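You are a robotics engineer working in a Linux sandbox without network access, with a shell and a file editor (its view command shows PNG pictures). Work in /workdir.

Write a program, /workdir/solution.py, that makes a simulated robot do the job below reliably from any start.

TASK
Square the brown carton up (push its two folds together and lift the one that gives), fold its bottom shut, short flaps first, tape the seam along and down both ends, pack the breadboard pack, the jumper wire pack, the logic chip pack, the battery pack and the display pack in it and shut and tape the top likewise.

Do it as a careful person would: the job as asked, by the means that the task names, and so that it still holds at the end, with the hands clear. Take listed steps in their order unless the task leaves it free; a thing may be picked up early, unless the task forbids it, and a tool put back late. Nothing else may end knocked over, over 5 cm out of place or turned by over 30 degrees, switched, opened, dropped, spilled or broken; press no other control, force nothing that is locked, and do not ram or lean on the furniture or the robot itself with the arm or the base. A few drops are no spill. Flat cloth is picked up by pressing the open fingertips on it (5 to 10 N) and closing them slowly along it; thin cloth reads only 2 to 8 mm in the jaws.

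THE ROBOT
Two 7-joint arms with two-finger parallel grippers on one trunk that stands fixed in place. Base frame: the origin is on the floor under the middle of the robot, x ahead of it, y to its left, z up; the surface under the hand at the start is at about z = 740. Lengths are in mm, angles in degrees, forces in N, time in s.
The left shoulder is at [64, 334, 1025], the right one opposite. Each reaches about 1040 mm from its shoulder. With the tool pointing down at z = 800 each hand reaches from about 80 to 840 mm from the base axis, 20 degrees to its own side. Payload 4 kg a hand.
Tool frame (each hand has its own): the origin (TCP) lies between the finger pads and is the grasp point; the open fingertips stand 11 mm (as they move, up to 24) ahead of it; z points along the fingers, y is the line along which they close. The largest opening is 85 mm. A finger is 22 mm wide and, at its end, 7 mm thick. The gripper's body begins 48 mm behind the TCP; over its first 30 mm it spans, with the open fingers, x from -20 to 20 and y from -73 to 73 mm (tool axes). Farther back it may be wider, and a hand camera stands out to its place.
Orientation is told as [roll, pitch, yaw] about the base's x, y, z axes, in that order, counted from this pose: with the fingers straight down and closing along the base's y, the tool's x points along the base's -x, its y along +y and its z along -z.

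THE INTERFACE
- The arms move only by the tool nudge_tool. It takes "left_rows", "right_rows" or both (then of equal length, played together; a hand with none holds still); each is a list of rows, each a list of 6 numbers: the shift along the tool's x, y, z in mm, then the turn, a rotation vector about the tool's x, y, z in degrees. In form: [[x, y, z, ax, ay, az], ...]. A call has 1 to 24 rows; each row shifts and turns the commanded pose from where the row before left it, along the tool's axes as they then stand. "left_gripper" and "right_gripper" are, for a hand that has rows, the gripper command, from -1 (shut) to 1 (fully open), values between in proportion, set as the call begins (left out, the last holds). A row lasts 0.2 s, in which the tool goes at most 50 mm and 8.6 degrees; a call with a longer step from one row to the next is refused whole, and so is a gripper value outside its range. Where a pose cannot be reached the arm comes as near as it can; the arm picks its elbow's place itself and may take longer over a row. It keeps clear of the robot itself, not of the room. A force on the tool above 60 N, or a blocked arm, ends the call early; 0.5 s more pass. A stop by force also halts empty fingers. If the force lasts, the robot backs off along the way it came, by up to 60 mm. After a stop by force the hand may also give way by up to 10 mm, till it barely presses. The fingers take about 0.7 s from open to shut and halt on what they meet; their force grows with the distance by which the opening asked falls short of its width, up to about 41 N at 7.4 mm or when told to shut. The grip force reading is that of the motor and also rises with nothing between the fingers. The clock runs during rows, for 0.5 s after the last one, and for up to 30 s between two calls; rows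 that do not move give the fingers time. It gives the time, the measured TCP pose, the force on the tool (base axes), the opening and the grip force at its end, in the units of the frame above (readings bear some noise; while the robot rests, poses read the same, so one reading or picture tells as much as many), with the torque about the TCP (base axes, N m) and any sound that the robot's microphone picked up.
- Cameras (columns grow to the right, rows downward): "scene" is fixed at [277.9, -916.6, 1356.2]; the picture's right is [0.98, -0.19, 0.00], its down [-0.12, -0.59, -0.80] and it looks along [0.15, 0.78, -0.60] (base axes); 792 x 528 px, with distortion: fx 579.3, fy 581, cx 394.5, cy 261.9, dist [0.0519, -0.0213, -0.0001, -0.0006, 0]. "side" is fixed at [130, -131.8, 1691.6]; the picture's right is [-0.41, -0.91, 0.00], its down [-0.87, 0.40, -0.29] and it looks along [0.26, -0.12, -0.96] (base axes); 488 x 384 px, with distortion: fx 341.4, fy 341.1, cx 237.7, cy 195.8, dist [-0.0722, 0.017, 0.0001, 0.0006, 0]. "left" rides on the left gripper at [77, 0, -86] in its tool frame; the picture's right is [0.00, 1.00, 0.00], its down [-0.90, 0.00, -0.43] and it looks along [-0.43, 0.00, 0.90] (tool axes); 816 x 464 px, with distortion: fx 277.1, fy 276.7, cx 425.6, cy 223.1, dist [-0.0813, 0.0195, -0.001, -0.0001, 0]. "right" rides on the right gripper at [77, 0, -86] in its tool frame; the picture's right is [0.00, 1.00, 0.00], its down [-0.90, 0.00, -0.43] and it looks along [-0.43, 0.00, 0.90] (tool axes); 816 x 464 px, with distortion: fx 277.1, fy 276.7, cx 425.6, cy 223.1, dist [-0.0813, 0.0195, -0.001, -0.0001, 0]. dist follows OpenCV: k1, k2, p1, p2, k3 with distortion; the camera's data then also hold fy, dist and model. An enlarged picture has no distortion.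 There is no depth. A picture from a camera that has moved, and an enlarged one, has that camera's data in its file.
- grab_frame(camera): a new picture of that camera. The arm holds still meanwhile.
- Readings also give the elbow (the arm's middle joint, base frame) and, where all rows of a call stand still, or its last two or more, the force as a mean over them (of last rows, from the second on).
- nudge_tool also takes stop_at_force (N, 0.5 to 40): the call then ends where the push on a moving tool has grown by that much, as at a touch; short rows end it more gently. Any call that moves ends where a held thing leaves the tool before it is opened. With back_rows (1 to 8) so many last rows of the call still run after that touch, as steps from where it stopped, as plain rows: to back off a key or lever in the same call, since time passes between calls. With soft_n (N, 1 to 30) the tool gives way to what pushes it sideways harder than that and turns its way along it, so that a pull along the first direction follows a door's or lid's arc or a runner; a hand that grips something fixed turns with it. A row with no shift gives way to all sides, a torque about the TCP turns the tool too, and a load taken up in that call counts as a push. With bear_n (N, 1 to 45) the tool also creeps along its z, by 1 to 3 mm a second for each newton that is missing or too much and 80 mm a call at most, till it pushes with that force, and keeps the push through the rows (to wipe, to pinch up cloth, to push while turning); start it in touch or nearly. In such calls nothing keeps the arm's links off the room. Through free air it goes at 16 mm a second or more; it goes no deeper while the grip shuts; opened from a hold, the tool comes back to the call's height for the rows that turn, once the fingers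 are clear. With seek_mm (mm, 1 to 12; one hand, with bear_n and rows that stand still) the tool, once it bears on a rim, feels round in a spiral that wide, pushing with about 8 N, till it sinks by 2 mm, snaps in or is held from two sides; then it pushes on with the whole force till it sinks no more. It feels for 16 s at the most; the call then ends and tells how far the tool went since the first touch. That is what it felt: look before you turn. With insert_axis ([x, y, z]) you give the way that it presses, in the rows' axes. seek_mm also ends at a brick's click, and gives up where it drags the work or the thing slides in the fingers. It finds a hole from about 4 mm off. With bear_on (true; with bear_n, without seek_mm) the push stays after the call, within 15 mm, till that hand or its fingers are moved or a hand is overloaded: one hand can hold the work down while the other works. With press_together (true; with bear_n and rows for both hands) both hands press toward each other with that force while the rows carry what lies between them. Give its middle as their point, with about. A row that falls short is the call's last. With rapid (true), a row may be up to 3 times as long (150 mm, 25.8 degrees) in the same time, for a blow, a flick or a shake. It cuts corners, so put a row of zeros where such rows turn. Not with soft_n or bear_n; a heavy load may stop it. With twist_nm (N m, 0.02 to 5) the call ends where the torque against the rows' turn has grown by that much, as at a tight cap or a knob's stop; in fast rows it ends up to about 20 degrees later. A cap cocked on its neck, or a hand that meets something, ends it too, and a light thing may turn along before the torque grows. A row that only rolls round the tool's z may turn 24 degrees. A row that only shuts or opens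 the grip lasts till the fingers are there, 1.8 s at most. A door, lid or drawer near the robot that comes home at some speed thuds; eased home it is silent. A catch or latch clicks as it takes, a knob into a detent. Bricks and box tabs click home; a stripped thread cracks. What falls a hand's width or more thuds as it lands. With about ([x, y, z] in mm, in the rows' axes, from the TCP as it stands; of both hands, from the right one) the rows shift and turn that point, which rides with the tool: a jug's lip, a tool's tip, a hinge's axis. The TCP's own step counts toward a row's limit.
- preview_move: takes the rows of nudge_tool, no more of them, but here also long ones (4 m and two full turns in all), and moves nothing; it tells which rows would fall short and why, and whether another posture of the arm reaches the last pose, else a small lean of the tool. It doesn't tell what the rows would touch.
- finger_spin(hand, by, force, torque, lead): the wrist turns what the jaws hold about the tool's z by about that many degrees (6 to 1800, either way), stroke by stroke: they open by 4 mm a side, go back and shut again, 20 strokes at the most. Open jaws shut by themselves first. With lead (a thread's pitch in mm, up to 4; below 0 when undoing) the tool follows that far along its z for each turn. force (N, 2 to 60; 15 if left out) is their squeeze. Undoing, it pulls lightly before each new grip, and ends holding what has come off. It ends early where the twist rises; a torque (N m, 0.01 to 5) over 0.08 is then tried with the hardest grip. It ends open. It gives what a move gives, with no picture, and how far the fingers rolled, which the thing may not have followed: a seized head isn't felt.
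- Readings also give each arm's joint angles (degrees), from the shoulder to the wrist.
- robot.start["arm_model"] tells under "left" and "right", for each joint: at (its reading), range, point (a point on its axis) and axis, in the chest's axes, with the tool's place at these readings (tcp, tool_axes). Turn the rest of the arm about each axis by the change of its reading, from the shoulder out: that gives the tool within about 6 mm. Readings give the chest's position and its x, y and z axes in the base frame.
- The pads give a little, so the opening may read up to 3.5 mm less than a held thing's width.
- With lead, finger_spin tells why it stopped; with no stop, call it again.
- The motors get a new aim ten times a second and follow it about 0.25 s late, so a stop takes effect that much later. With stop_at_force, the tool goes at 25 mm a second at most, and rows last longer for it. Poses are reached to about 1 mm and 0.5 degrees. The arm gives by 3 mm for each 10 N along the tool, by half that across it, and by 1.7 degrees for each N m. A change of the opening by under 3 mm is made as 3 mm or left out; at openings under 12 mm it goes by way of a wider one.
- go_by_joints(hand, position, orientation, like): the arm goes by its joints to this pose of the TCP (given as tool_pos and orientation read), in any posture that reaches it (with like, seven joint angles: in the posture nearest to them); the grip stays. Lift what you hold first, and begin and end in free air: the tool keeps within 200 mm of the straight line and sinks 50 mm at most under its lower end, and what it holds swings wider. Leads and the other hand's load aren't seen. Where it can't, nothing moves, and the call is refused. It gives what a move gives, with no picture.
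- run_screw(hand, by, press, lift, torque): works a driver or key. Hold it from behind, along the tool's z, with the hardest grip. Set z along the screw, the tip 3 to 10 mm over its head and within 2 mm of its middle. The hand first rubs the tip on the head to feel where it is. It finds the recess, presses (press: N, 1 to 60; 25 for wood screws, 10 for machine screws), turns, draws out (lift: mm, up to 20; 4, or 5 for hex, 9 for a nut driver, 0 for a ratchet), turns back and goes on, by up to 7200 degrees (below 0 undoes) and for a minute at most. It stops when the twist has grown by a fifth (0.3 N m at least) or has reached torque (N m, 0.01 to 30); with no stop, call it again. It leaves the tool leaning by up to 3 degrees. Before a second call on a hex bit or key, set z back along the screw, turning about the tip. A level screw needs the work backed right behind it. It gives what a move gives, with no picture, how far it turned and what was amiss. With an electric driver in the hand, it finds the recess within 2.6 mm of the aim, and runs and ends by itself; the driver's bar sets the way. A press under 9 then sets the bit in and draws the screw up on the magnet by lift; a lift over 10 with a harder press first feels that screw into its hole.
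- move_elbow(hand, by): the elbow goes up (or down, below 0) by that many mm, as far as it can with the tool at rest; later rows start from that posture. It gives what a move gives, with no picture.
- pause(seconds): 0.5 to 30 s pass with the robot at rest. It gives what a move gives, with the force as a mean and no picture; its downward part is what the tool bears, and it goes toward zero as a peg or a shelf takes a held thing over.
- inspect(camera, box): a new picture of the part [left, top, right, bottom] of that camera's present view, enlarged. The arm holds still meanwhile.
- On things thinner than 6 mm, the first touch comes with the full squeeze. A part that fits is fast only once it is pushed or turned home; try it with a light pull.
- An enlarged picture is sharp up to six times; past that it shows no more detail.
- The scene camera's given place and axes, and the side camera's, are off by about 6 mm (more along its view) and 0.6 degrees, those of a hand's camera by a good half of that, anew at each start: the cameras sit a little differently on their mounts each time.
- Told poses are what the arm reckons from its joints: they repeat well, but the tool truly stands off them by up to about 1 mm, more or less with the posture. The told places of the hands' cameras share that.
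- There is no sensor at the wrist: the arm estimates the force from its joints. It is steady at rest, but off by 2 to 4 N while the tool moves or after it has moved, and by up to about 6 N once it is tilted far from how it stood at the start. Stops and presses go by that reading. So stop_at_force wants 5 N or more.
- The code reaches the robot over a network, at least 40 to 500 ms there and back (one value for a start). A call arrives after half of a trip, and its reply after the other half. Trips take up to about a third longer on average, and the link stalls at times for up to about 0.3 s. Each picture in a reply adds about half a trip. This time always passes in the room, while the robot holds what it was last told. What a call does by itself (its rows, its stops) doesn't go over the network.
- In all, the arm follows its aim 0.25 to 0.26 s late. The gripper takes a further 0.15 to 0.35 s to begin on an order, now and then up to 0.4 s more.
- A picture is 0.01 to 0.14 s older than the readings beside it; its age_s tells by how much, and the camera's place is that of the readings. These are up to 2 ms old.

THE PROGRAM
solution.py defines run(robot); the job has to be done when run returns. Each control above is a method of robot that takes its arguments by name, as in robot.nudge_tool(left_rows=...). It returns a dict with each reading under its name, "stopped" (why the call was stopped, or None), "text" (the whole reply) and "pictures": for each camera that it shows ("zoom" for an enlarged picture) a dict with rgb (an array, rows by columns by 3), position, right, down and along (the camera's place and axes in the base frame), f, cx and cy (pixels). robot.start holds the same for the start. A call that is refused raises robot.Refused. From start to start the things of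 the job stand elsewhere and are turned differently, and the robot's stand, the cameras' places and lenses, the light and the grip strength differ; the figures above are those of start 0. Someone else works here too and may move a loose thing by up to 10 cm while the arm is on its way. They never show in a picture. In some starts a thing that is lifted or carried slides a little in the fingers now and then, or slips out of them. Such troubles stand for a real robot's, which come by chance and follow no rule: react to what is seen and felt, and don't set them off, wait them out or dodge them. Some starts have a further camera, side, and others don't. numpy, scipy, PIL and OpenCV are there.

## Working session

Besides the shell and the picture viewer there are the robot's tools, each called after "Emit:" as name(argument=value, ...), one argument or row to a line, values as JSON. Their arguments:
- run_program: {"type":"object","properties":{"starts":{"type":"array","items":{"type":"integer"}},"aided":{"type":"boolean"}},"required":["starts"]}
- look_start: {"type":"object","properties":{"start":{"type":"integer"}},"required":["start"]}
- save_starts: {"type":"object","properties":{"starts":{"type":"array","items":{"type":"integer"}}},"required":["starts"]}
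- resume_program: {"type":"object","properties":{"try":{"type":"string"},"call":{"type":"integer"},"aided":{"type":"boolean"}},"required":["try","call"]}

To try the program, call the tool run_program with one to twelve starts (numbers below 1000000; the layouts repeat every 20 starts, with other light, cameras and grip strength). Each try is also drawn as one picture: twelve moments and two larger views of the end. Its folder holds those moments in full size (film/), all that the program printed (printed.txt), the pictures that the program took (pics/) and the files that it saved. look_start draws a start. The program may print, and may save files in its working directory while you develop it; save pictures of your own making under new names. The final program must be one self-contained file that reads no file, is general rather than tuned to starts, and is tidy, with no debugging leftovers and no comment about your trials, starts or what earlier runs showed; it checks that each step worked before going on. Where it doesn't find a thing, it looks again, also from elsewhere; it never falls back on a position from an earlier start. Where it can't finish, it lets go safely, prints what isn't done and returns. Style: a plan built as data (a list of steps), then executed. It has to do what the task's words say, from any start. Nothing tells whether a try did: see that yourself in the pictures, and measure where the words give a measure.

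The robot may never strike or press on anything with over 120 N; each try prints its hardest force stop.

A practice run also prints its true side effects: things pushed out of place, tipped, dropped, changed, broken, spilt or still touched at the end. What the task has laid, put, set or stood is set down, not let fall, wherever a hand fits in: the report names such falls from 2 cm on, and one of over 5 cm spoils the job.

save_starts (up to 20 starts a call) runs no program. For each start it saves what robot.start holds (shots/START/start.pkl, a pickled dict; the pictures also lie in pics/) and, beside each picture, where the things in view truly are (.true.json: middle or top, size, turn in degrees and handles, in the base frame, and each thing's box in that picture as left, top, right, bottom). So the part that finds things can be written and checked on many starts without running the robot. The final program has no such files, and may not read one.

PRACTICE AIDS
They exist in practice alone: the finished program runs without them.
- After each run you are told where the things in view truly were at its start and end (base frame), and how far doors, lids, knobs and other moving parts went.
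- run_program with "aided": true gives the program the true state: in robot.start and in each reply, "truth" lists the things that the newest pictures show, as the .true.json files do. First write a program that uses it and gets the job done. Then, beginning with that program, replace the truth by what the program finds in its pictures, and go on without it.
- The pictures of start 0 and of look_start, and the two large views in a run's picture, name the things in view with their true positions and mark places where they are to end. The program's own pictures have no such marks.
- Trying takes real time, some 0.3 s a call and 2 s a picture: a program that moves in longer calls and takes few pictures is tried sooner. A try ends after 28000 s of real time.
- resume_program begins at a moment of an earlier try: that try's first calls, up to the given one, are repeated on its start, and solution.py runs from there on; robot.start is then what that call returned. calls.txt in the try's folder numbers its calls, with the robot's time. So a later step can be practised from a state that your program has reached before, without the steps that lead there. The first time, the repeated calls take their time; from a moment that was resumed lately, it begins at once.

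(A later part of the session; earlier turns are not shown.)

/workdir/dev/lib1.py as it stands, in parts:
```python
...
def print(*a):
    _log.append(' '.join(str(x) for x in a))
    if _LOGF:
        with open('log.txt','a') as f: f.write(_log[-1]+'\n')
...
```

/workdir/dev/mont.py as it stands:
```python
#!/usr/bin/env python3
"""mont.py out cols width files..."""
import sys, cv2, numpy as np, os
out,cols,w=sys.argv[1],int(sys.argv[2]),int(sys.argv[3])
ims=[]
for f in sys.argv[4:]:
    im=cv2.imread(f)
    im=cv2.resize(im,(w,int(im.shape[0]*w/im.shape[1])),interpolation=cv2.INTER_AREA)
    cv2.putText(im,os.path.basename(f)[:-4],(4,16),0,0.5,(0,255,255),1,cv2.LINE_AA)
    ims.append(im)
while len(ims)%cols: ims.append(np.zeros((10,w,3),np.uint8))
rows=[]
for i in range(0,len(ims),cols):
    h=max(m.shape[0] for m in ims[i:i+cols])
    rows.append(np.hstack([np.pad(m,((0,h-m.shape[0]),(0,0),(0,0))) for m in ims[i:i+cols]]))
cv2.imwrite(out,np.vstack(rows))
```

```bash
cd /workdir
cut -c1-170 runs/044_start17/log.txt | tail -14; echo; cut -c1-150 runs/044_start13/log.txt | grep -v -E '^(down|sque|a30|a60|beside|pinched|n20|n50|n90|f35|f68|bridge)|heard: rip' | cut -c1-160
```

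```text
(382, -163) -77.0 [405.0, -512.0, 769.0] 7.0
gap 30.287446816253578
  gun ('(-1.3,2.8,0.0)', -0.4)
  J#13 right [-96  40 -51 139 -36  -3  99]
  gun ('(-1.5,2.2,0.0)', -0.2)
  grip ('(-45.5,-15.7,177.4)', 'lean 9.5')
gun #19 t38 |l d(1.0,-0.6,1.1) F(1,0,0) w85 |r d(0.0,0.5,-0.6) F(2,1,-4) w22 M-0.49 | C(382,-163,742)y-77 t0 lw=2
  grip None
  TXT#23 stopped in row 2 (right hand): the force on the tool passed its limit at 60 N (the readings are from after the stop); the commanded pose is now the measured one
TROUBLE the arm was stopped: stopped in row 2 (right hand): the force on the tool passed its limit at 60 N (the readings are from after the stop); the commanded pose is n
trouble #23 t45 |l d(0.0,0.0,0.0) F(1,0,-0) w85 |r d(0.0,0.0,0.0) F(2,0,1) w22 M0.03 | C(382,-163,742)y-77 t0 lw=2 [71.5, 45.7, 0.0, 65.1, 15.6, 64.9, -77.9] [-44.2, 36.5

(475, -192) -86.0 [481.0, -528.0, 769.0] 19.0
gap 8.008428939911369
  gun ('(-0.4,2.6,0.0)', -0.1)
  gun ('(0.4,2.1,0.0)', 0.0)
  J#15 right [-78  51 -39 122 -25   4  97]
  grip ('(0.3,-0.2,1.9)', 'lean 32.1')
gun #19 t39 |l d(0.2,-0.6,2.0) F(0,0,-0) w85 |r d(-0.2,-0.5,-0.6) F(-0,0,-4) w22 M-0.31 | C(475,-192,742)y-86 t0 lw=2
  grip ('(0.9,-0.4,1.4)', 'lean 32.2')
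  TXT#24 stopped in row 4 (right hand): touch
  gun ('(-0.0,2.3,0.0)', 0.3)
== 0 square the carton up (after call 27, t52)
  TXT#34 stopped in row 4 (left hand): the held thing left the tool; the commanded pose is now the measured one
a90 #35 t72 |l d(-0.1,0.6,-0.4) F(2,3,-4) w44 |r d(0.1,0.9,2.9) F(-0,0,5) w44 | C(480,-263,748)y-86 t3 lw=93
out #36 t76 |l d(-0.6,0.6,0.3) F(-0,-2,-2) w44 |r d(-0.1,0.8,1.2) F(-0,1,3) w44 | C(480,-261,742)y-86 t0
a120 #37 t80 |l d(-0.2,0.2,0.1) F(0,-1,-1) w44 |r d(0.0,1.3,0.3) F(-2,4,2) w44 | C(479,-258,742)y-86 t0
  TXT#38 stopped in row 7 (right hand): touch
a135 #38 t82 |l d(0.0,0.0,0.0) F(0,-1,-2) w44 |r d(0.0,0.0,0.0) F(-1,1,2) w44 | C(479,-257,742)y-86 t0
held #39 t90 |l d(0.0,0.0,0.0) F(-0,-1,-2) w44 |r d(0.0,-0.4,0.2) F(-1,1,2) w44 | C(479,-257,742)y-86 t0
released #40 t94 |l d(0.0,0.0,0.0) F(1,0,-1) w44 |r d(0.3,-1.0,0.3) F(-1,-1,1) w44 | C(479,-254,742)y-86 t0 lw=92
== 1 stand it bottom up (after call 40, t94)
  carton #43 (478.5,-251.5,818.8) yaw -176.0 moved (-1.7,15.3,0.5) 0.0 skew 1.9 flaps (0.0,0.0,0.0,-0.0)
  J#44 left [-10  50 -52 119  41 -17  36]
  J#46 left [  3  61 -38 115  36 -29  44]
clamped #46 t112 |l d(0.6,6.1,0.2) F(-0,12,0) w57 |r d(1.2,-8.7,-0.1) F(-0,-15,0) w56 | C(480,-253,742)y-86 t0
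lifted #47 t113 |l d(1.0,6.7,-3.4) F(0,11,-3) w57 |r d(1.3,-8.6,-1.1) F(0,-15,0) w56 | C(480,-251,764)y-86 t1 lw=88
turned #48 t118 |l d(4.9,7.9,-0.6) F(6,10,-1) w57 |r d(-1.2,-5.9,-1.9) F(-6,-13,0) w56 | C(372,-215,884)y-109 t90 lw=86
  TXT#49 the left forearm leant on something, up to 4 N
set #49 t120 |l d(4.5,7.4,1.3) F(6,11,1) w57 |r d(-1.2,-6.7,0.7) F(-5,-15,2) w57 | C(372,-215,862)y-109 t90 lw=87
  TXT#50 stopped in row 3 (left hand): the held thing left the tool; the commanded pose is now the measured one
== 2 turn the carton for the short bottom flaps (after call 52, t124)
  carton #55 (441.0,-245.0,861.0) yaw -19.1 moved (1.0,0.0,0.0) 0.9 skew -3.1 flaps (0.8,0.0,-0.0,-0.0)
== 3 fold the short bottom flaps (after call 55, t131)
  carton #56 (441.0,-245.0,861.0) yaw -19.1 moved (0.0,0.0,0.0) 0.0 skew -3.1 flaps (0.8,0.0,-0.0,-0.0)
bent #59 t144 |l d(-0.3,-0.9,1.2) F(2,-2,1) w0 |r d(-0.9,0.7,0.5) F(-3,1,4) w0 | C(370,-215,861)y-110 t90 lbf=123 lw=88 rbf=124
== 4 turn the carton for the long bottom flaps (after call 62, t160)
  carton #65 (441.2,-244.5,861.0) yaw -20.5 moved (0.2,0.5,0.0) -1.3 skew -2.1 flaps (0.7,0.0,74.8,74.4)
  carton #74 (440.8,-244.5,861.0) yaw -59.4 moved (0.8,0.5,0.0) 0.2 skew -2.2 flaps (0.7,-0.2,74.7,74.3)
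== 5 fold the long bottom flaps (after call 74, t189)
  carton #75 (440.8,-244.5,861.0) yaw -59.4 moved (0.0,0.0,0.0) -0.0 skew -2.2 flaps (0.7,-0.2,74.7,74.3)
  TXT#86 stopped in row 4 (left hand): the held thing left the tool; the commanded pose is now the measured one
f90 #88 t218 |l d(-0.1,-0.1,-0.4) F(0,1,-0) w60 |r d(0.2,0.6,4.6) F(0,-2,16) w61 | C(402,-172,861)y-149 t90 fbf=52 lw=87
== 6 take the tape gun (after call 90, t227)
  gun ('(-0.3,2.8,0.0)', 0.1)
  gun ('(0.8,2.1,0.0)', 0.2)
  grip ('(2.6,-0.9,2.0)', 'lean 32.4')
gun #99 t241 |l d(0.3,-0.2,-0.5) F(-0,1,0) w60 |r d(-0.2,-0.4,-3.8) F(1,-1,-2) w22 M-0.52 | C(403,-174,861)y-149 t90 bbf=52 fbf=52 ftf=2 lbf=89 lw=87 
== 7 tape the bottom (after call 99, t241)
  carton #101 (439.5,-242.0,861.0) yaw -59.7 moved (-1.2,2.5,0.0) -0.4 skew -2.1 flaps (52.2,52.2,88.8,88.8)
straddle #103 t250 |l d(2.3,-0.4,11.3) F(-0,0,15) w87 |r d(-0.5,-0.6,-3.1) F(-0,-0,-2) w22 M-0.49 | C(404,-175,861)y-149 t90 bbf=88
  J#105 right [ -7  51  -5  44 -48 114 -64]
  grip ('(5.0,-1.6,-7.8)', 'lean 35.5')
wall #108 t260 |l d(1.8,0.0,10.8) F(-1,0,15) w87 |r d(0.8,0.8,-0.6) F(-0,1,-3) w22 M0.80 | C(403,-175,861)y-150 t90 lw=88
up #109 t262 |l d(1.6,-0.0,10.6) F(-1,0,14) w87 |r d(1.8,0.8,-1.2) F(1,3,-4) w22 M0.72 | C(403,-175,861)y-150 t90 lw=88
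corner #110 t265 |l d(1.8,-0.2,10.1) F(-1,-0,14) w87 |r d(1.2,2.7,1.5) F(0,7,1) w22 M1.10 | C(402,-176,861)y-150 t90 btf=2 lw=88
half #111 t268 |l d(2.2,-2.8,10.1) F(-0,-1,13) w87 |r d(0.1,-0.5,4.7) F(-0,-2,11) w22 M0.29 | C(400,-179,861)y-150 t90 btf=2 lw=88
  TXT#112 stopped in row 3 (left hand): the held thing left the tool; the commanded pose is now the measured one
hop #114 t275 |l d(0.5,-0.3,0.0) F(-0,0,-1) w85 |r d(-0.2,-0.1,4.7) F(1,-4,8) w22 M-0.09 | C(400,-179,861)y-150 t90 lw=88
  grip ('(4.6,-2.1,-1.6)', 'lean 33.4')
anchor #116 t277 |l d(2.5,0.1,12.5) F(-2,2,15) w86 |r d(0.4,-0.1,4.7) F(2,-4,7) w22 M-0.06 | C(401,-181,861)y-150 t90 lw=88
end #118 t286 |l d(2.7,0.0,12.5) F(-2,2,16) w86 |r d(-0.4,0.5,-0.6) F(1,-2,2) w22 M0.56 | C(401,-181,861)y-150 t90 lw=88
over #119 t290 |l d(3.1,4.4,12.1) F(-1,3,14) w86 |r d(-1.2,-4.8,4.5) F(2,-18,20) w22 M0.59 | C(406,-178,861)y-149 t90 lw=88
  TXT#121 heard: snap
cut #121 t296 |l d(3.1,5.2,11.7) F(-1,6,15) w87 |r d(-0.6,-1.1,-0.4) F(2,-7,0) w22 M-0.55 | C(409,-175,861)y-148 t90 lw=88
off #122 t297 |l d(3.1,5.2,11.7) F(-2,6,16) w87 |r d(0.2,0.5,-1.7) F(1,-2,-3) w22 M-0.04 | C(409,-175,861)y-148 t90 lw=88
  J#123 right [-47  15   4 107 -27 115  10]
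  TXT#124 stopped in row 3 (left hand): the held thing left the tool; the commanded pose is now the measured one
away #126 t304 |l d(-0.3,0.3,-0.2) F(1,1,-2) w85 |r d(-0.2,-0.4,-0.1) F(1,-3,-4) w22 M0.18 | C(404,-174,861)y-147 t90 lw=88
== 8 put the tape gun back (after call 126, t304)
  grip ('(0.9,-1.2,8.8)', 'lean 29.8')
  TXT#131 stopped in row 4 (right hand): touch
  gun ('(-0.5,2.9,0.0)', -0.0)
== 9 turn the carton on its end (after call 134, t321)
  carton #137 (444.0,-239.8,861.0) yaw -57.4 moved (4.5,2.2,0.0) 2.3 skew -1.4 flaps (90.3,90.1,90.0,90.0)
  J#139 right [-65  93 -75  77  10  78 172]
clamped #140 t338 |l d(-6.3,-0.4,-0.7) F(-17,2,1) w58 |r d(10.9,0.2,-2.6) F(17,-3,0) w57 | C(405,-175,861)y-148 t90 lw=88
lifted #141 t340 |l d(-6.9,-0.3,-3.5) F(-17,2,1) w58 |r d(10.7,0.2,-4.2) F(18,-2,-1) w57 | C(405,-175,884)y-148 t89 lw=88
  J#142 left [  -6   85  -56   79  148  -52 -135]
turned #142 t344 |l d(-4.7,7.7,-1.4) F(-12,10,-3) w58 |r d(8.1,-3.6,-2.7) F(16,-11,2) w57 | C(440,-168,871)y-146 t90 lw=88
set #143 t346 |l d(-3.6,7.0,0.2) F(-11,9,-0) w58 |r d(8.9,-4.0,-2.0) F(16,-10,4) w57 | C(440,-169,849)y-107 t91 lw=88
  TXT#144 stopped in row 3 (left hand): the held thing left the tool; the commanded pose is now the measured one
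== 10 turn the carton on its bottom (after call 146, t350)
  J#148 left [ -13   62  -64   84  141  -58 -152]
  carton #153 (443.5,-245.5,848.5) yaw -84.4 moved (3.5,-0.5,-2.1) 0.6 skew -1.0 flaps (90.2,90.0,89.9,90.0)
  J#154 left [ -6  35 -57 114 -66   6 117]
  J#155 left [-13  81 -76 120 -37 -29 126]
clamped #156 t381 |l d(0.2,7.3,-0.3) F(-1,16,1) w58 |r d(3.4,-10.0,-0.4) F(2,-18,2) w57 | C(437,-170,849)y-84 t91 lw=88
lifted #157 t383 |l d(0.6,7.2,-1.8) F(-2,17,-5) w58 |r d(3.7,-9.6,-1.1) F(1,-19,0) w57 | C(437,-169,872)y-85 t91 lw=88
turned #158 t387 |l d(-3.2,5.9,-1.8) F(-6,16,-2) w58 |r d(3.5,-8.9,-1.0) F(6,-17,-0) w57 | C(412,-174,810)y19 t90 lw=88
set #159 t389 |l d(-3.1,3.5,9.5) F(-5,11,19) w57 |r d(2.7,-11.8,0.8) F(3,-22,2) w58 | C(413,-177,795)y19 t93 lw=88
  TXT#160 stopped in row 3 (left hand): the held thing left the tool; the commanded pose is now the measured one
== 11 turn the carton for packing (after call 162, t394)
  carton #165 (439.0,-247.2,787.2) yaw -71.1 moved (-1.0,-2.2,-0.5) -1.1 skew 1.7 flaps (-0.5,0.7,0.4,-0.0)
  carton #174 (439.0,-244.5,787.8) yaw -19.7 moved (-1.0,0.5,-0.0) 0.3 skew 1.2 flaps (-0.5,-0.0,0.4,-0.0)
== 12 pack the breadboard pack (after call 174, t426)
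   breadboard pack [526.0, 26.0, 753.0] 85.0 0
   breadboard pack [526.0, 26.0, 753.0] 85.0 0
grip breadboard pack #180 t438 |l d(-0.6,0.5,-1.1) F(-2,-0,-2) w55 |r d(0.2,0.3,1.0) F(-1,-2,1) w40 | C(366,-220,787)y70 t90 lw=88
   breadboard pack [451.0, -210.0, 922.0] -20.0 1
in #184 t447 |l d(0.8,0.9,-0.1) F(0,1,-0) w55 |r d(0.1,0.3,1.0) F(-1,-2,2) w40 | C(366,-220,787)y70 t90
  TXT#185 stopped in row 5 (left hand): touch
set #185 t449 |l d(0.0,0.0,0.0) F(1,-1,2) w55 |r d(0.0,0.0,0.0) F(-1,-2,2) w40 | C(366,-220,788)y70 t90 (0.2,0.8,-0.9)
out #187 t453 |l d(-0.4,-0.2,-0.3) F(0,-0,0) w64 |r d(0.0,0.0,0.0) F(-1,-2,2) w40 | C(366,-220,787)y70 t90
   breadboard pack [451.0, -211.0, 756.0] -20.0 0
== 13 pack the jumper wire pack (after call 188, t453)
   jumper wire pack [544.0, 110.0, 758.0] 85.0 0
   jumper wire pack [544.0, 110.0, 758.0] 85.0 0
grip jumper wire pack #194 t466 |l d(-0.8,-0.2,-0.5) F(0,-1,1) w44 |r d(0.0,0.0,0.0) F(-1,-1,3) w40 | C(366,-220,787)y70 t90
  TXT#195 stopped in row 4 (left hand): the held thing left the tool; the commanded pose is now the measured one
TROUBLE the left hand lost what it held ['pack:878', 'move_one:268', 'move:253', 'check_holds:274']
trouble #195 t468 |l d(0.0,0.0,0.0) F(3,-1,-2) w6 |r d(0.0,0.0,0.0) F(-1,-1,3) w40 | C(366,-220,787)y70 t90 [23.5, 49.7, 4.7, 63.2, -7.8, 81.7, -13.1]
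```

```bash
cd /workdir && cut -c1-150 runs/044_start2/log.txt | grep -E '^(==|over|cut|wall|corner|set|released|grip|trouble|out #1)|leant|J#|grip|pack|snap|thud|carton #' | cut -c1-150 | tail -52; ls runs/044_start13/pics | tr '\n' ' '; ls runs/044_start17/pics | tail -12 | tr '\n' ' '
```

```text
== 3 fold the short bottom flaps (after call 54, t119)
  carton #55 (431.0,-235.5,861.0) yaw -19.7 moved (0.0,0.0,0.0) 0.0 skew -1.2 flaps (0.6,0.0,-0.0,0.0)
== 4 turn the carton for the long bottom flaps (after call 61, t146)
  carton #64 (431.5,-235.5,861.0) yaw -20.0 moved (0.5,0.0,0.0) -0.3 skew -1.1 flaps (0.6,0.0,74.3,74.6)
  carton #73 (429.5,-235.0,861.0) yaw -56.6 moved (-0.5,0.0,0.0) 0.3 skew -1.5 flaps (0.6,-0.2,74.3,74.5)
== 5 fold the long bottom flaps (after call 73, t171)
  carton #74 (429.5,-235.0,861.0) yaw -56.6 moved (0.0,0.0,0.0) 0.0 skew -1.5 flaps (0.6,-0.2,74.3,74.5)
== 6 take the tape gun (after call 90, t204)
  J#93 right [-72  40 -46 131 -46 -10  88]
  grip ('(4.5,-1.0,-12.1)', 'lean 37.0')
== 7 tape the bottom (after call 99, t216)
  carton #103 (427.5,-231.5,861.0) yaw -56.8 moved (-2.0,3.5,0.0) -0.2 skew -1.4 flaps (51.6,51.8,88.3,88.3)
  J#107 right [ -2  47   2  46 -48 114 -61]
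  grip ('(4.5,-0.7,-12.1)', 'lean 37.1')
wall #110 t231 |l d(1.4,0.3,10.3) F(-1,0,15) w87 |r d(0.1,2.2,0.5) F(0,4,-8) w22 M0.50 | C(387,-167,861)y-147 t90
corner #112 t235 |l d(1.5,0.5,9.9) F(-1,1,14) w87 |r d(0.2,-0.1,3.1) F(-0,3,0) w22 M-0.53 | C(387,-168,861)y-147 t90
  J#114 right [ -8  33   2  71 -42 110 -47]
  grip ('(4.8,-0.7,-10.2)', 'lean 36.5')
over #121 t256 |l d(2.5,0.2,11.9) F(1,3,22) w86 |r d(1.0,-1.2,-3.2) F(-0,-7,-7) w22 M-0.76 | C(388,-169,861)y-147 t90
  TXT#123 heard: snap
cut #123 t262 |l d(2.5,0.8,12.1) F(1,3,21) w86 |r d(0.1,-3.3,0.3) F(1,-12,-0) w22 M-1.10 | C(389,-169,861)y-147 t90
  J#125 right [-41  13  11 108 -26 115  13]
== 8 put the tape gun back (after call 127, t268)
  grip ('(4.7,-0.8,-11.5)', 'lean 36.8')
  J#131 right [ -31   43   14  137 -129   44  169]
== 9 turn the carton on its end (after call 135, t282)
  carton #138 (428.5,-232.0,861.0) yaw -56.6 moved (1.0,-0.5,0.0) 0.2 skew -0.8 flaps (90.3,90.2,90.0,90.0)
  J#140 right [-66  94 -75  80  11  76 171]
  J#143 left [  -8   85  -56   83  147  -50 -134]
set #144 t305 |l d(-4.7,6.8,-0.4) F(-10,12,8) w58 |r d(8.6,-3.6,-1.2) F(13,-8,-2) w57 | C(428,-159,849)y-125 t90
== 10 turn the carton on its bottom (after call 147, t309)
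  J#149 left [ -15   61  -65   88  141  -57 -151]
  carton #154 (432.0,-234.5,848.5) yaw -84.8 moved (2.0,0.5,-1.4) 0.2 skew -1.0 flaps (90.3,90.1,90.0,90.0)
  J#156 left [  39   45   13  124 -124   59  175]
set #160 t344 |l d(-1.3,4.7,9.3) F(-3,13,30) w58 |r d(3.1,-11.4,1.0) F(4,-19,-1) w58 | C(404,-166,796)y18 t93
== 11 turn the carton for packing (after call 163, t348)
  carton #166 (429.0,-236.0,787.0) yaw -71.4 moved (-1.0,-1.0,-0.8) -1.4 skew 1.3 flaps (0.1,1.1,0.4,-0.0)
  carton #175 (428.0,-234.5,787.0) yaw -19.7 moved (-2.0,0.5,-0.8) 0.3 skew 1.2 flaps (0.1,-0.2,0.4,-0.0)
== 12 pack the breadboard pack (after call 175, t376)
   breadboard pack [575.0, 95.0, 753.0] 95.0 0
   breadboard pack [575.0, 95.0, 753.0] 95.0 0
grip breadboard pack #181 t385 |l d(-1.4,0.1,-2.2) F(0,1,4) w55 |r d(0.4,0.4,0.3) F(1,0,-0) w40 | C(355,-210,787)y70 t90
   breadboard pack [440.0, -200.0, 923.0] -20.0 1
set #186 t394 |l d(0.0,0.0,0.0) F(-1,-1,2) w55 |r d(0.0,0.0,0.0) F(1,-0,-0) w40 | C(355,-210,787)y70 t90 (0.2,0.7,-1.7)
out #188 t398 |l d(-1.0,0.3,0.4) F(2,-0,0) w64 |r d(0.0,0.0,-0.1) F(1,-0,-0) w40 | C(355,-210,787)y70 t90
   breadboard pack [439.0, -202.0, 756.0] -20.0 0
== 13 pack the jumper wire pack (after call 189, t398)
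   jumper wire pack [577.0, 180.0, 758.0] 95.0 0
   jumper wire pack [560.0, 122.0, 758.0] 99.0 0
grip jumper wire pack #195 t413 |l d(0.3,-0.7,-0.5) F(1,1,5) w33 |r d(-0.1,-0.0,0.0) F(1,-1,-0) w40 | C(355,-210,787)y70 t90
TROUBLE the fingers did not close on the jumper wire pack ['pack:876']
trouble #195 t413 |l d(0.3,-0.7,-0.5) F(1,1,5) w33 |r d(-0.1,-0.0,0.0) F(1,-1,-0) w40 | C(355,-210,787)y70 t90 [34.5, 61.0, 35.2, 67.9, -36.8, 75.9, -
000_left.json 000_left.png 000_right.json 000_right.png 000_scene.json 000_scene.png 000_side.json 000_side.png 005_left.json 005_left.png 006_right.json 006_right.png 008_left.json 008_left.png 009_right.json 009_right.png 011_scene.json 011_scene.png 013_left.json 013_left.png 015_right.json 015_right.png 018_right.json 018_right.png 024_right.json 024_right.png 028_right.json 028_right.png 034_right.json 034_right.png 058_left.json 058_left.png 074_left.json 074_left.png 075_left.json 075_left.png 087_left.json 087_left.png 098_left.json 098_left.png 099_left.json 099_left.png 119_right.json 119_right.png 121_right.json 121_right.png 127_right.json 127_right.png 129_left.json 129_left.png 135_right.json 135_right.png 146_right.json 146_right.png 161_right.json 161_right.png 167_right.json 167_right.png 170_left.json 170_left.png 186_left.json 186_left.png 187_scene.json 187_scene.png 188_right.json 188_right.png 201_left.json 201_left.png 211_left.json 211_left.png 213_left.json 213_left.png 215_left.json 215_left.png 221_left.json 221_left.png 226_left.json 226_left.png 228_left.json 228_left.png 231_left.json 231_left.png 235_scene.json 235_scene.png 012_left.json 012_left.png 014_right.json 014_right.png 017_right.json 017_right.png 023_right.json 023_right.png 027_right.json 027_right.png 029_scene.json 029_scene.png 
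```

```bash
cd /workdir/runs/044_start13/pics && /workdir/dev/mont.py /workdir/view/a.png 3 600 005_left.png 006_right.png 013_left.png 058_left.png 129_left.png 170_left.png 186_left.png 201_left.png 213_left.png 215_left.png 221_left.png 226_left.png 231_left.png ../../044_start17/pics/023_right.png ../../044_start2/pics/$(cd ../../044_start2/pics; ls *_left.png | tail -1)
```

```text
(no output)
```

View /workdir/view/a.png

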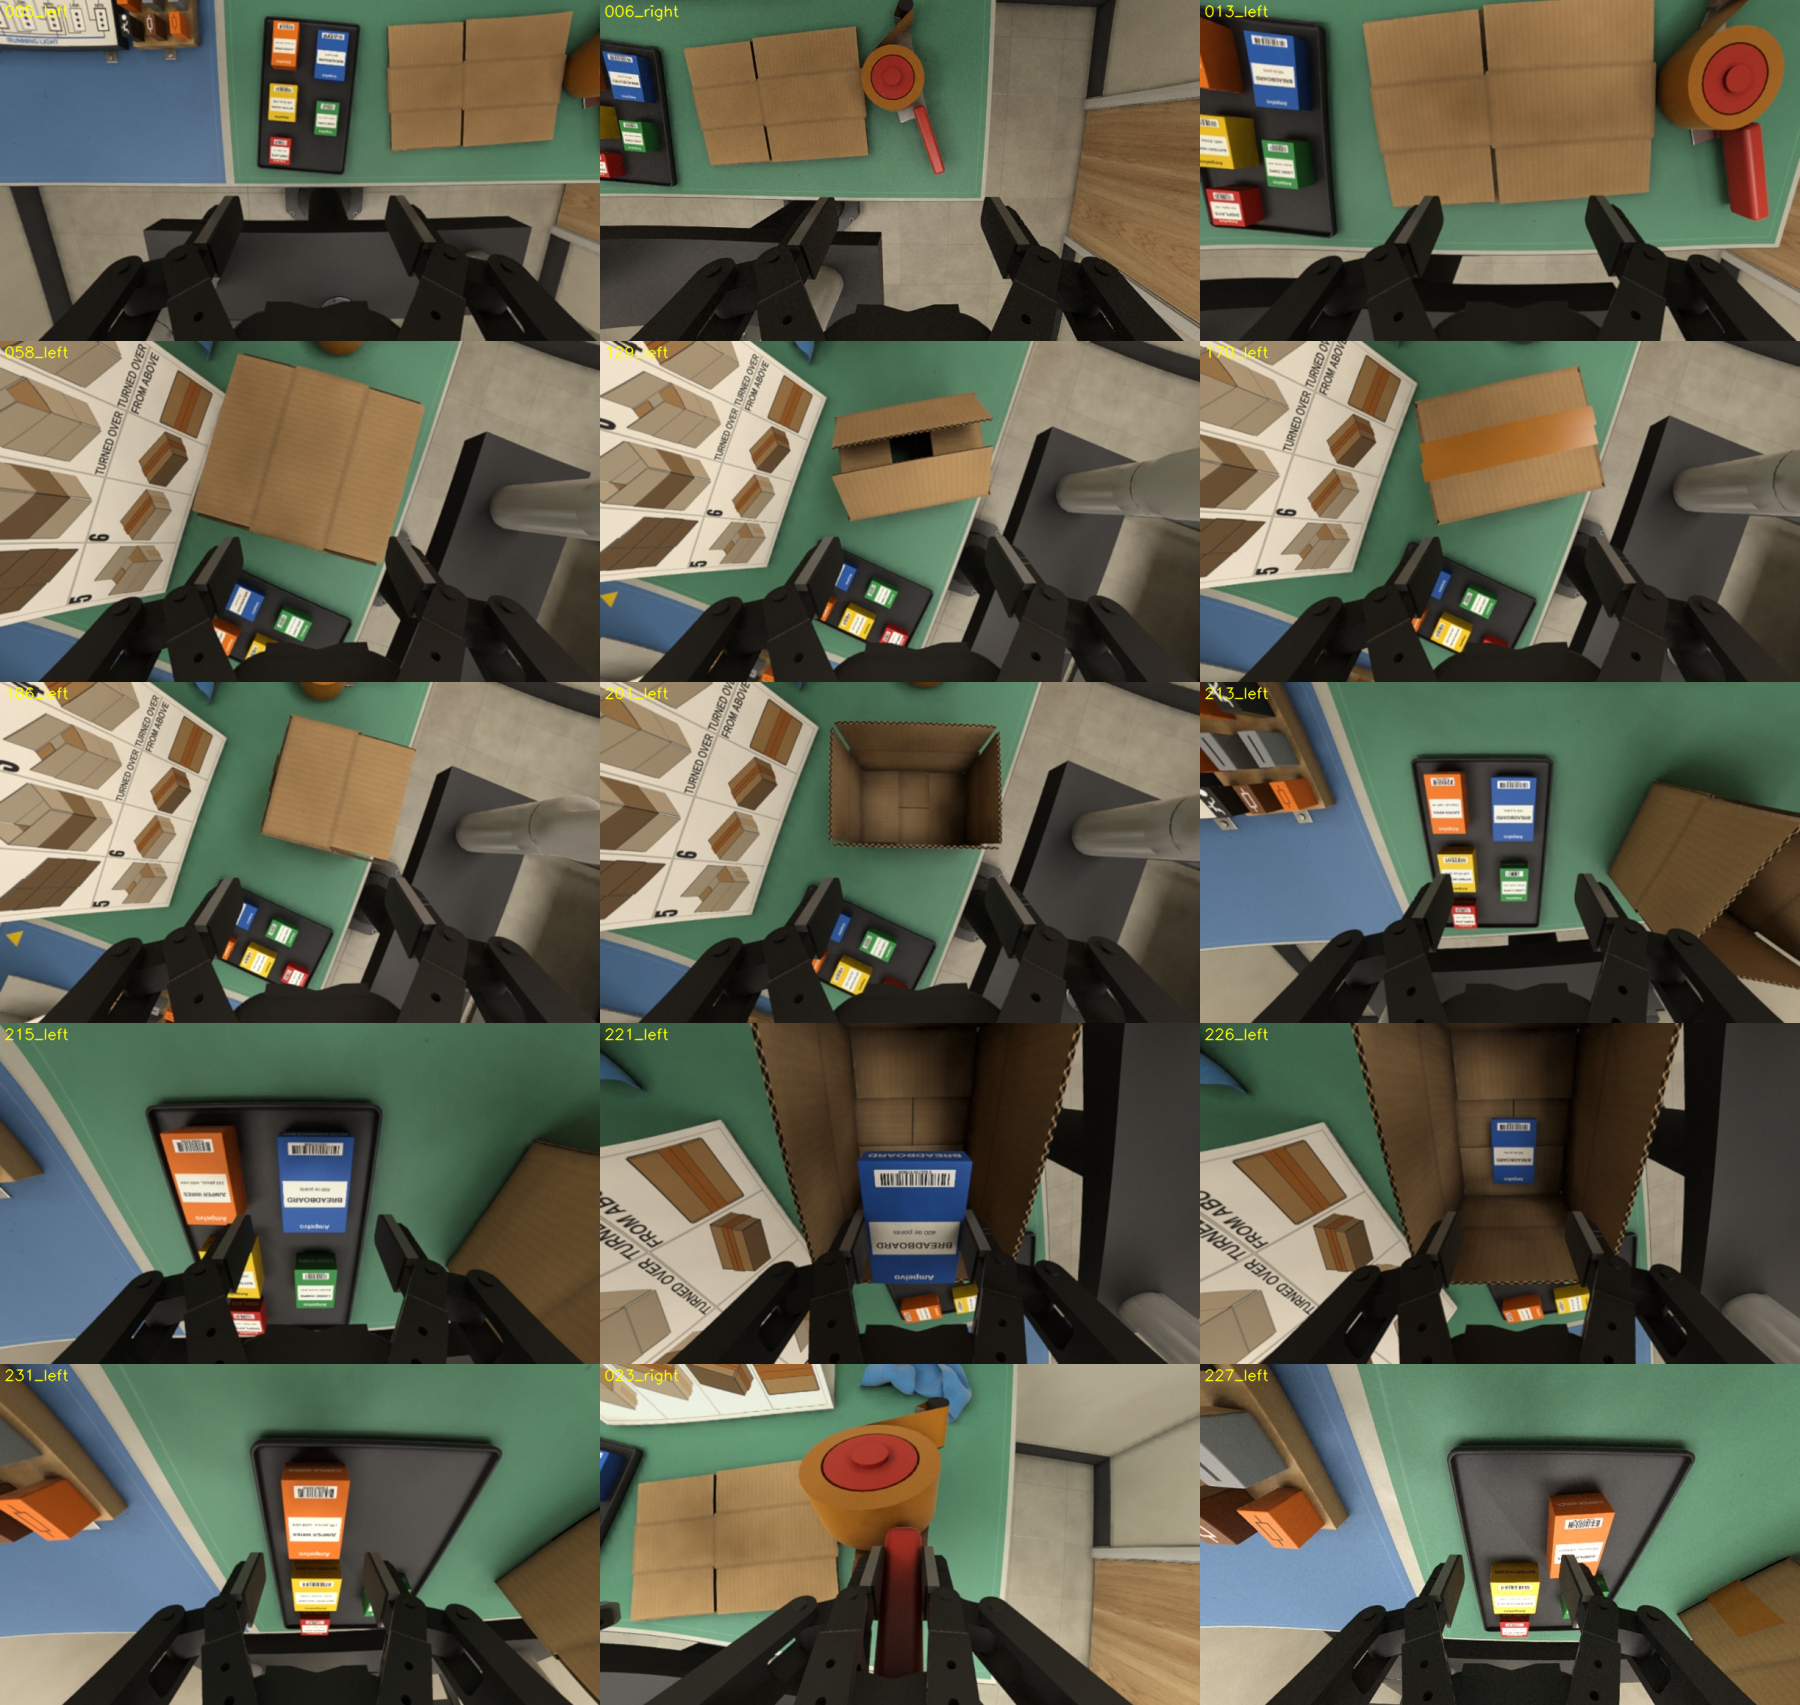

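```bash
cd /workdir/runs && ls 044_start2/pics/*png | sed 's/.*\///' | tr '\n' ' '; grep -E "rip|snap|^(wall|up|corner|half|hop|anchor|end|over|down|cut|off) " 044_start13/log.txt | tail -20 | cut -c1-60; echo; grep -E "rip|snap|^(wall|up|corner|half|hop|anchor|end|over|down|cut|off) " 044_start2/log.txt | tail -20| cut -c1-125; cd /workdir; ./py - <<'E'
import cv2,numpy as np,glob
L=[('13','186_left',(300,0,620,260)),('13','213_left',(496,110,816,370)),('13','170_left',(260,10,580,270)),('13','187_scene',None)]
fs=sorted(glob.glob('runs/044_start2/pics/*_left.png')); print(fs[-12:])
ims=[]
for s,n,b in L:
    im=cv2.imread('runs/044_start%s/pics/%s.png'%(s,n)); im=im if b is None else im[b[1]:b[3],b[0]:b[2]]; ims.append(cv2.resize(im,(560,450),interpolation=cv2.INTER_CUBIC))
im=cv2.imread(fs[-9]); ims.append(cv2.resize(im[0:260,300:620],(560,450)))
im=cv2.imread(fs[-1]); ims.append(cv2.resize(im[204:464,496:816],(560,450)))
cv2.imwrite('view/a.png',np.vstack([np.hstack(ims[:3]),np.hstack(ims[3:])]))
E
```

```text
000_left.png 000_right.png 000_scene.png 000_side.png 005_left.png 006_right.png 008_left.png 009_right.png 010_scene.png 012_left.png 014_right.png 017_right.png 023_right.png 027_right.png 033_right.png 055_left.png 070_left.png 071_left.png 083_left.png 094_left.png 095_left.png 116_right.png 118_right.png 124_right.png 126_left.png 127_scene.png 128_right.png 133_right.png 145_right.png 159_right.png 164_right.png 167_left.png 183_left.png 184_scene.png 185_right.png 198_left.png 208_left.png 210_left.png 212_left.png 218_left.png 223_left.png 225_left.png 227_left.png 231_scene.png up #109 t262 |l d(1.6,-0.0,10.6) F(-1,0,14) w87 |r d(1.8,0.8
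  TXT#110 heard: rip
corner #110 t265 |l d(1.8,-0.2,10.1) F(-1,-0,14) w87 |r d(1.
  TXT#111 heard: rip
half #111 t268 |l d(2.2,-2.8,10.1) F(-0,-1,13) w87 |r d(0.1,
hop #114 t275 |l d(0.5,-0.3,0.0) F(-0,0,-1) w85 |r d(-0.2,-0
  grip ('(4.6,-2.1,-1.6)', 'lean 33.4')
anchor #116 t277 |l d(2.5,0.1,12.5) F(-2,2,15) w86 |r d(0.4,
  TXT#117 heard: rip, rip, rip, rip
  TXT#118 heard: rip
end #118 t286 |l d(2.7,0.0,12.5) F(-2,2,16) w86 |r d(-0.4,0.
over #119 t290 |l d(3.1,4.4,12.1) F(-1,3,14) w86 |r d(-1.2,-
down #120 t292 |l d(3.2,5.3,11.7) F(-2,6,15) w87 |r d(-1.0,0
  TXT#121 heard: snap
cut #121 t296 |l d(3.1,5.2,11.7) F(-1,6,15) w87 |r d(-0.6,-1
off #122 t297 |l d(3.1,5.2,11.7) F(-2,6,16) w87 |r d(0.2,0.5
  grip ('(0.9,-1.2,8.8)', 'lean 29.8')
down #131 t315 |l d(0.0,0.0,0.0) F(-0,1,-2) w85 |r d(0.0,0.0
grip breadboard pack #180 t438 |l d(-0.6,0.5,-1.1) F(-2,-0,-
grip jumper wire pack #194 t466 |l d(-0.8,-0.2,-0.5) F(0,-1,

corner #112 t235 |l d(1.5,0.5,9.9) F(-1,1,14) w87 |r d(0.2,-0.1,3.1) F(-0,3,0) w22 M-0.53 | C(387,-168,861)y-147 t90
  TXT#113 heard: rip, rip
half #113 t238 |l d(1.6,0.5,9.9) F(-0,1,14) w87 |r d(0.1,0.1,4.1) F(-1,2,2) w22 M-0.22 | C(387,-168,861)y-147 t90
hop #116 t244 |l d(0.5,0.4,0.1) F(2,2,3) w85 |r d(-0.7,0.2,3.7) F(-1,0,3) w22 M-0.61 | C(387,-168,861)y-147 t90
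  grip ('(4.8,-0.7,-10.2)', 'lean 36.5')
anchor #118 t245 |l d(2.4,0.3,11.9) F(0,3,22) w86 |r d(-0.1,0.2,3.6) F(0,-0,2) w22 M-0.52 | C(388,-169,861)y-147 t90
  TXT#119 heard: rip, rip, rip
  TXT#120 heard: rip
end #120 t253 |l d(2.5,0.2,11.9) F(0,3,22) w86 |r d(-0.3,0.8,-0.7) F(0,1,-1) w22 M0.89 | C(388,-169,861)y-147 t90
  TXT#121 heard: rip
over #121 t256 |l d(2.5,0.2,11.9) F(1,3,22) w86 |r d(1.0,-1.2,-3.2) F(-0,-7,-7) w22 M-0.76 | C(388,-169,861)y-147 t90
  TXT#122 heard: rip
down #122 t258 |l d(2.5,0.2,11.9) F(1,3,22) w86 |r d(-0.1,-0.8,-2.9) F(-0,-4,-7) w22 M-0.79 | C(388,-169,861)y-147 t90
  TXT#123 heard: snap
cut #123 t262 |l d(2.5,0.8,12.1) F(1,3,21) w86 |r d(0.1,-3.3,0.3) F(1,-12,-0) w22 M-1.10 | C(389,-169,861)y-147 t90
off #124 t263 |l d(2.5,0.8,12.1) F(1,3,21) w86 |r d(0.4,0.7,-2.1) F(1,1,-8) w22 M-0.35 | C(389,-169,861)y-147 t90
  grip ('(4.7,-0.8,-11.5)', 'lean 36.8')
down #132 t277 |l d(0.0,0.0,0.0) F(3,3,1) w85 |r d(0.0,0.0,0.0) F(2,-1,-2) w22 M-0.05 | C(387,-167,861)y-147 t90 (3.3,1.5,2.4
grip breadboard pack #181 t385 |l d(-1.4,0.1,-2.2) F(0,1,4) w55 |r d(0.4,0.4,0.3) F(1,0,-0) w40 | C(355,-210,787)y70 t90
grip jumper wire pack #195 t413 |l d(0.3,-0.7,-0.5) F(1,1,5) w33 |r d(-0.1,-0.0,0.0) F(1,-1,-0) w40 | C(355,-210,787)y70 t90
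['runs/044_start2/pics/095_left.png', 'runs/044_start2/pics/126_left.png', 'runs/044_start2/pics/167_left.png', 'runs/044_start2/pics/183_left.png', 'runs/044_start2/pics/198_left.png', 'runs/044_start2/pics/208_left.png', 'runs/044_start2/pics/210_left.png', 'runs/044_start2/pics/212_left.png', 'runs/044_start2/pics/218_left.png', 'runs/044_start2/pics/223_left.png', 'runs/044_start2/pics/225_left.png', 'runs/044_start2/pics/227_left.png']
```

View /workdir/view/a.png

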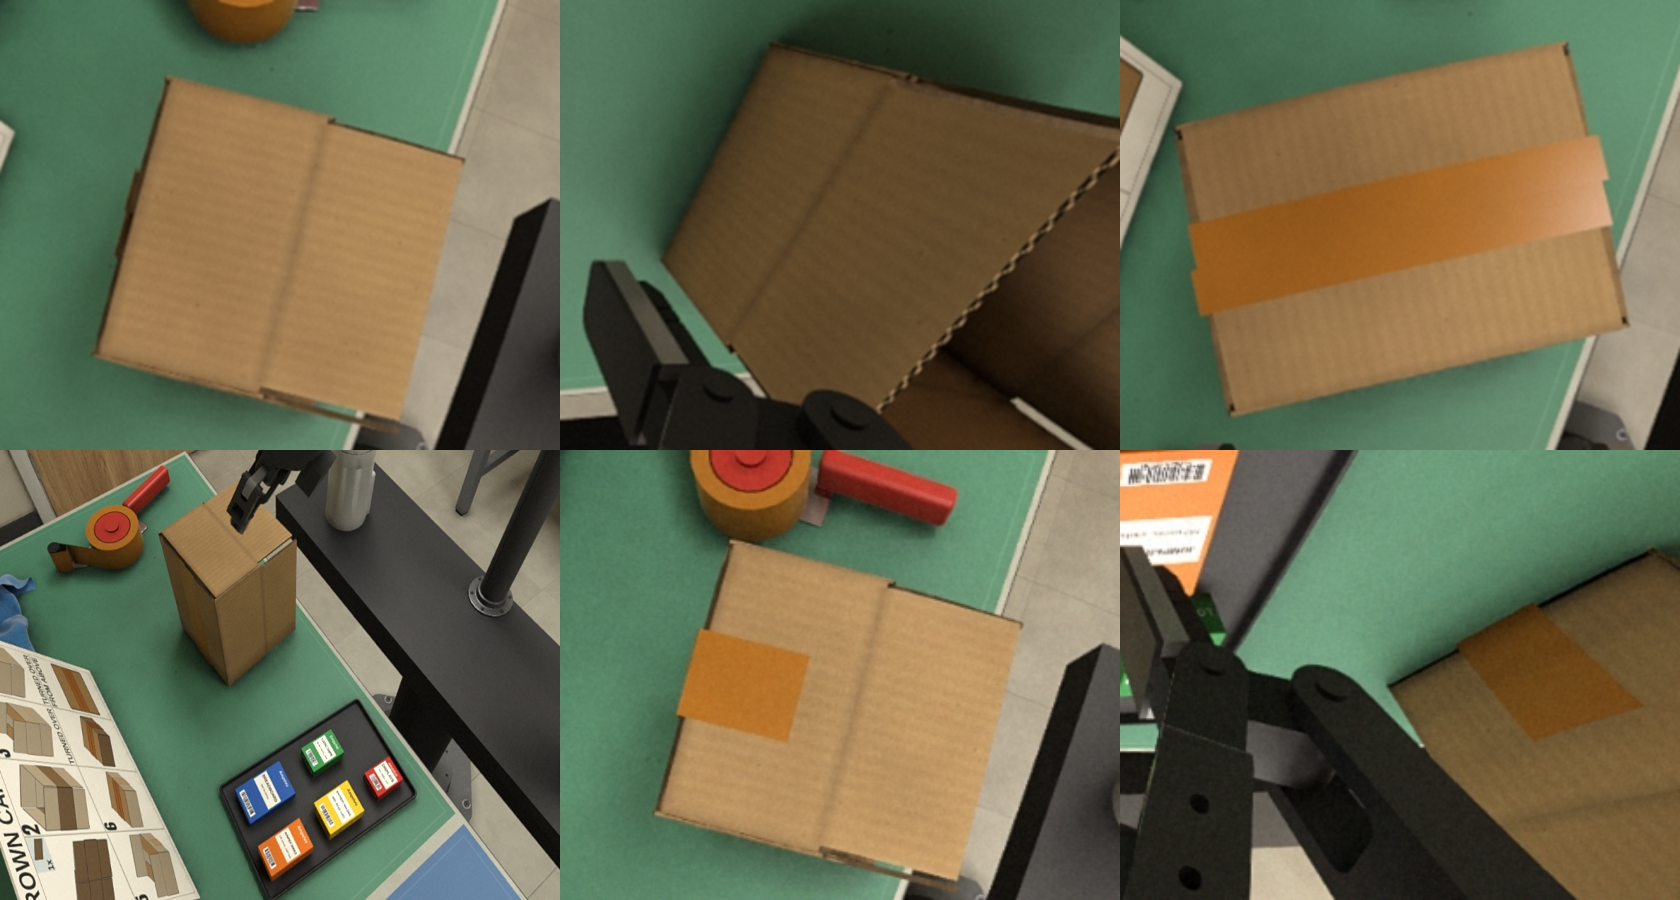

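```bash
cd /workdir
./py - <<'E'
import cv2
im=cv2.imread('runs/044_start2/film.png'); print(im.shape); cv2.imwrite('view/a.png',im[600:])
E
grep -A12 "== 13" runs/044_start2/log.txt | cut -c1-200; tail -8 runs/044_start2/calls.txt
```

```text
(1000, 1280, 3)
== 13 pack the jumper wire pack (after call 189, t398)
   jumper wire pack [577.0, 180.0, 758.0] 95.0 0
   jumper wire pack [560.0, 122.0, 758.0] 99.0 0
grip jumper wire pack #195 t413 |l d(0.3,-0.7,-0.5) F(1,1,5) w33 |r d(-0.1,-0.0,0.0) F(1,-1,-0) w40 | C(355,-210,787)y70 t90
TROUBLE the fingers did not close on the jumper wire pack ['pack:876']
trouble #195 t413 |l d(0.3,-0.7,-0.5) F(1,1,5) w33 |r d(-0.1,-0.0,0.0) F(1,-1,-0) w40 | C(355,-210,787)y70 t90 [34.5, 61.0, 35.2, 67.9, -36.8, 75.9, -5.3] [-23.9, 26.1, -7.6, 76.7, -4.7, 83.4, -52.2]
189 398.2 s grab_frame
190 402.0 s nudge_tool
191 402.1 s grab_frame
192 403.5 s nudge_tool
193 403.7 s grab_frame
194 406.7 s nudge_tool
195 413.2 s nudge_tool
196 413.4 s grab_frame
```

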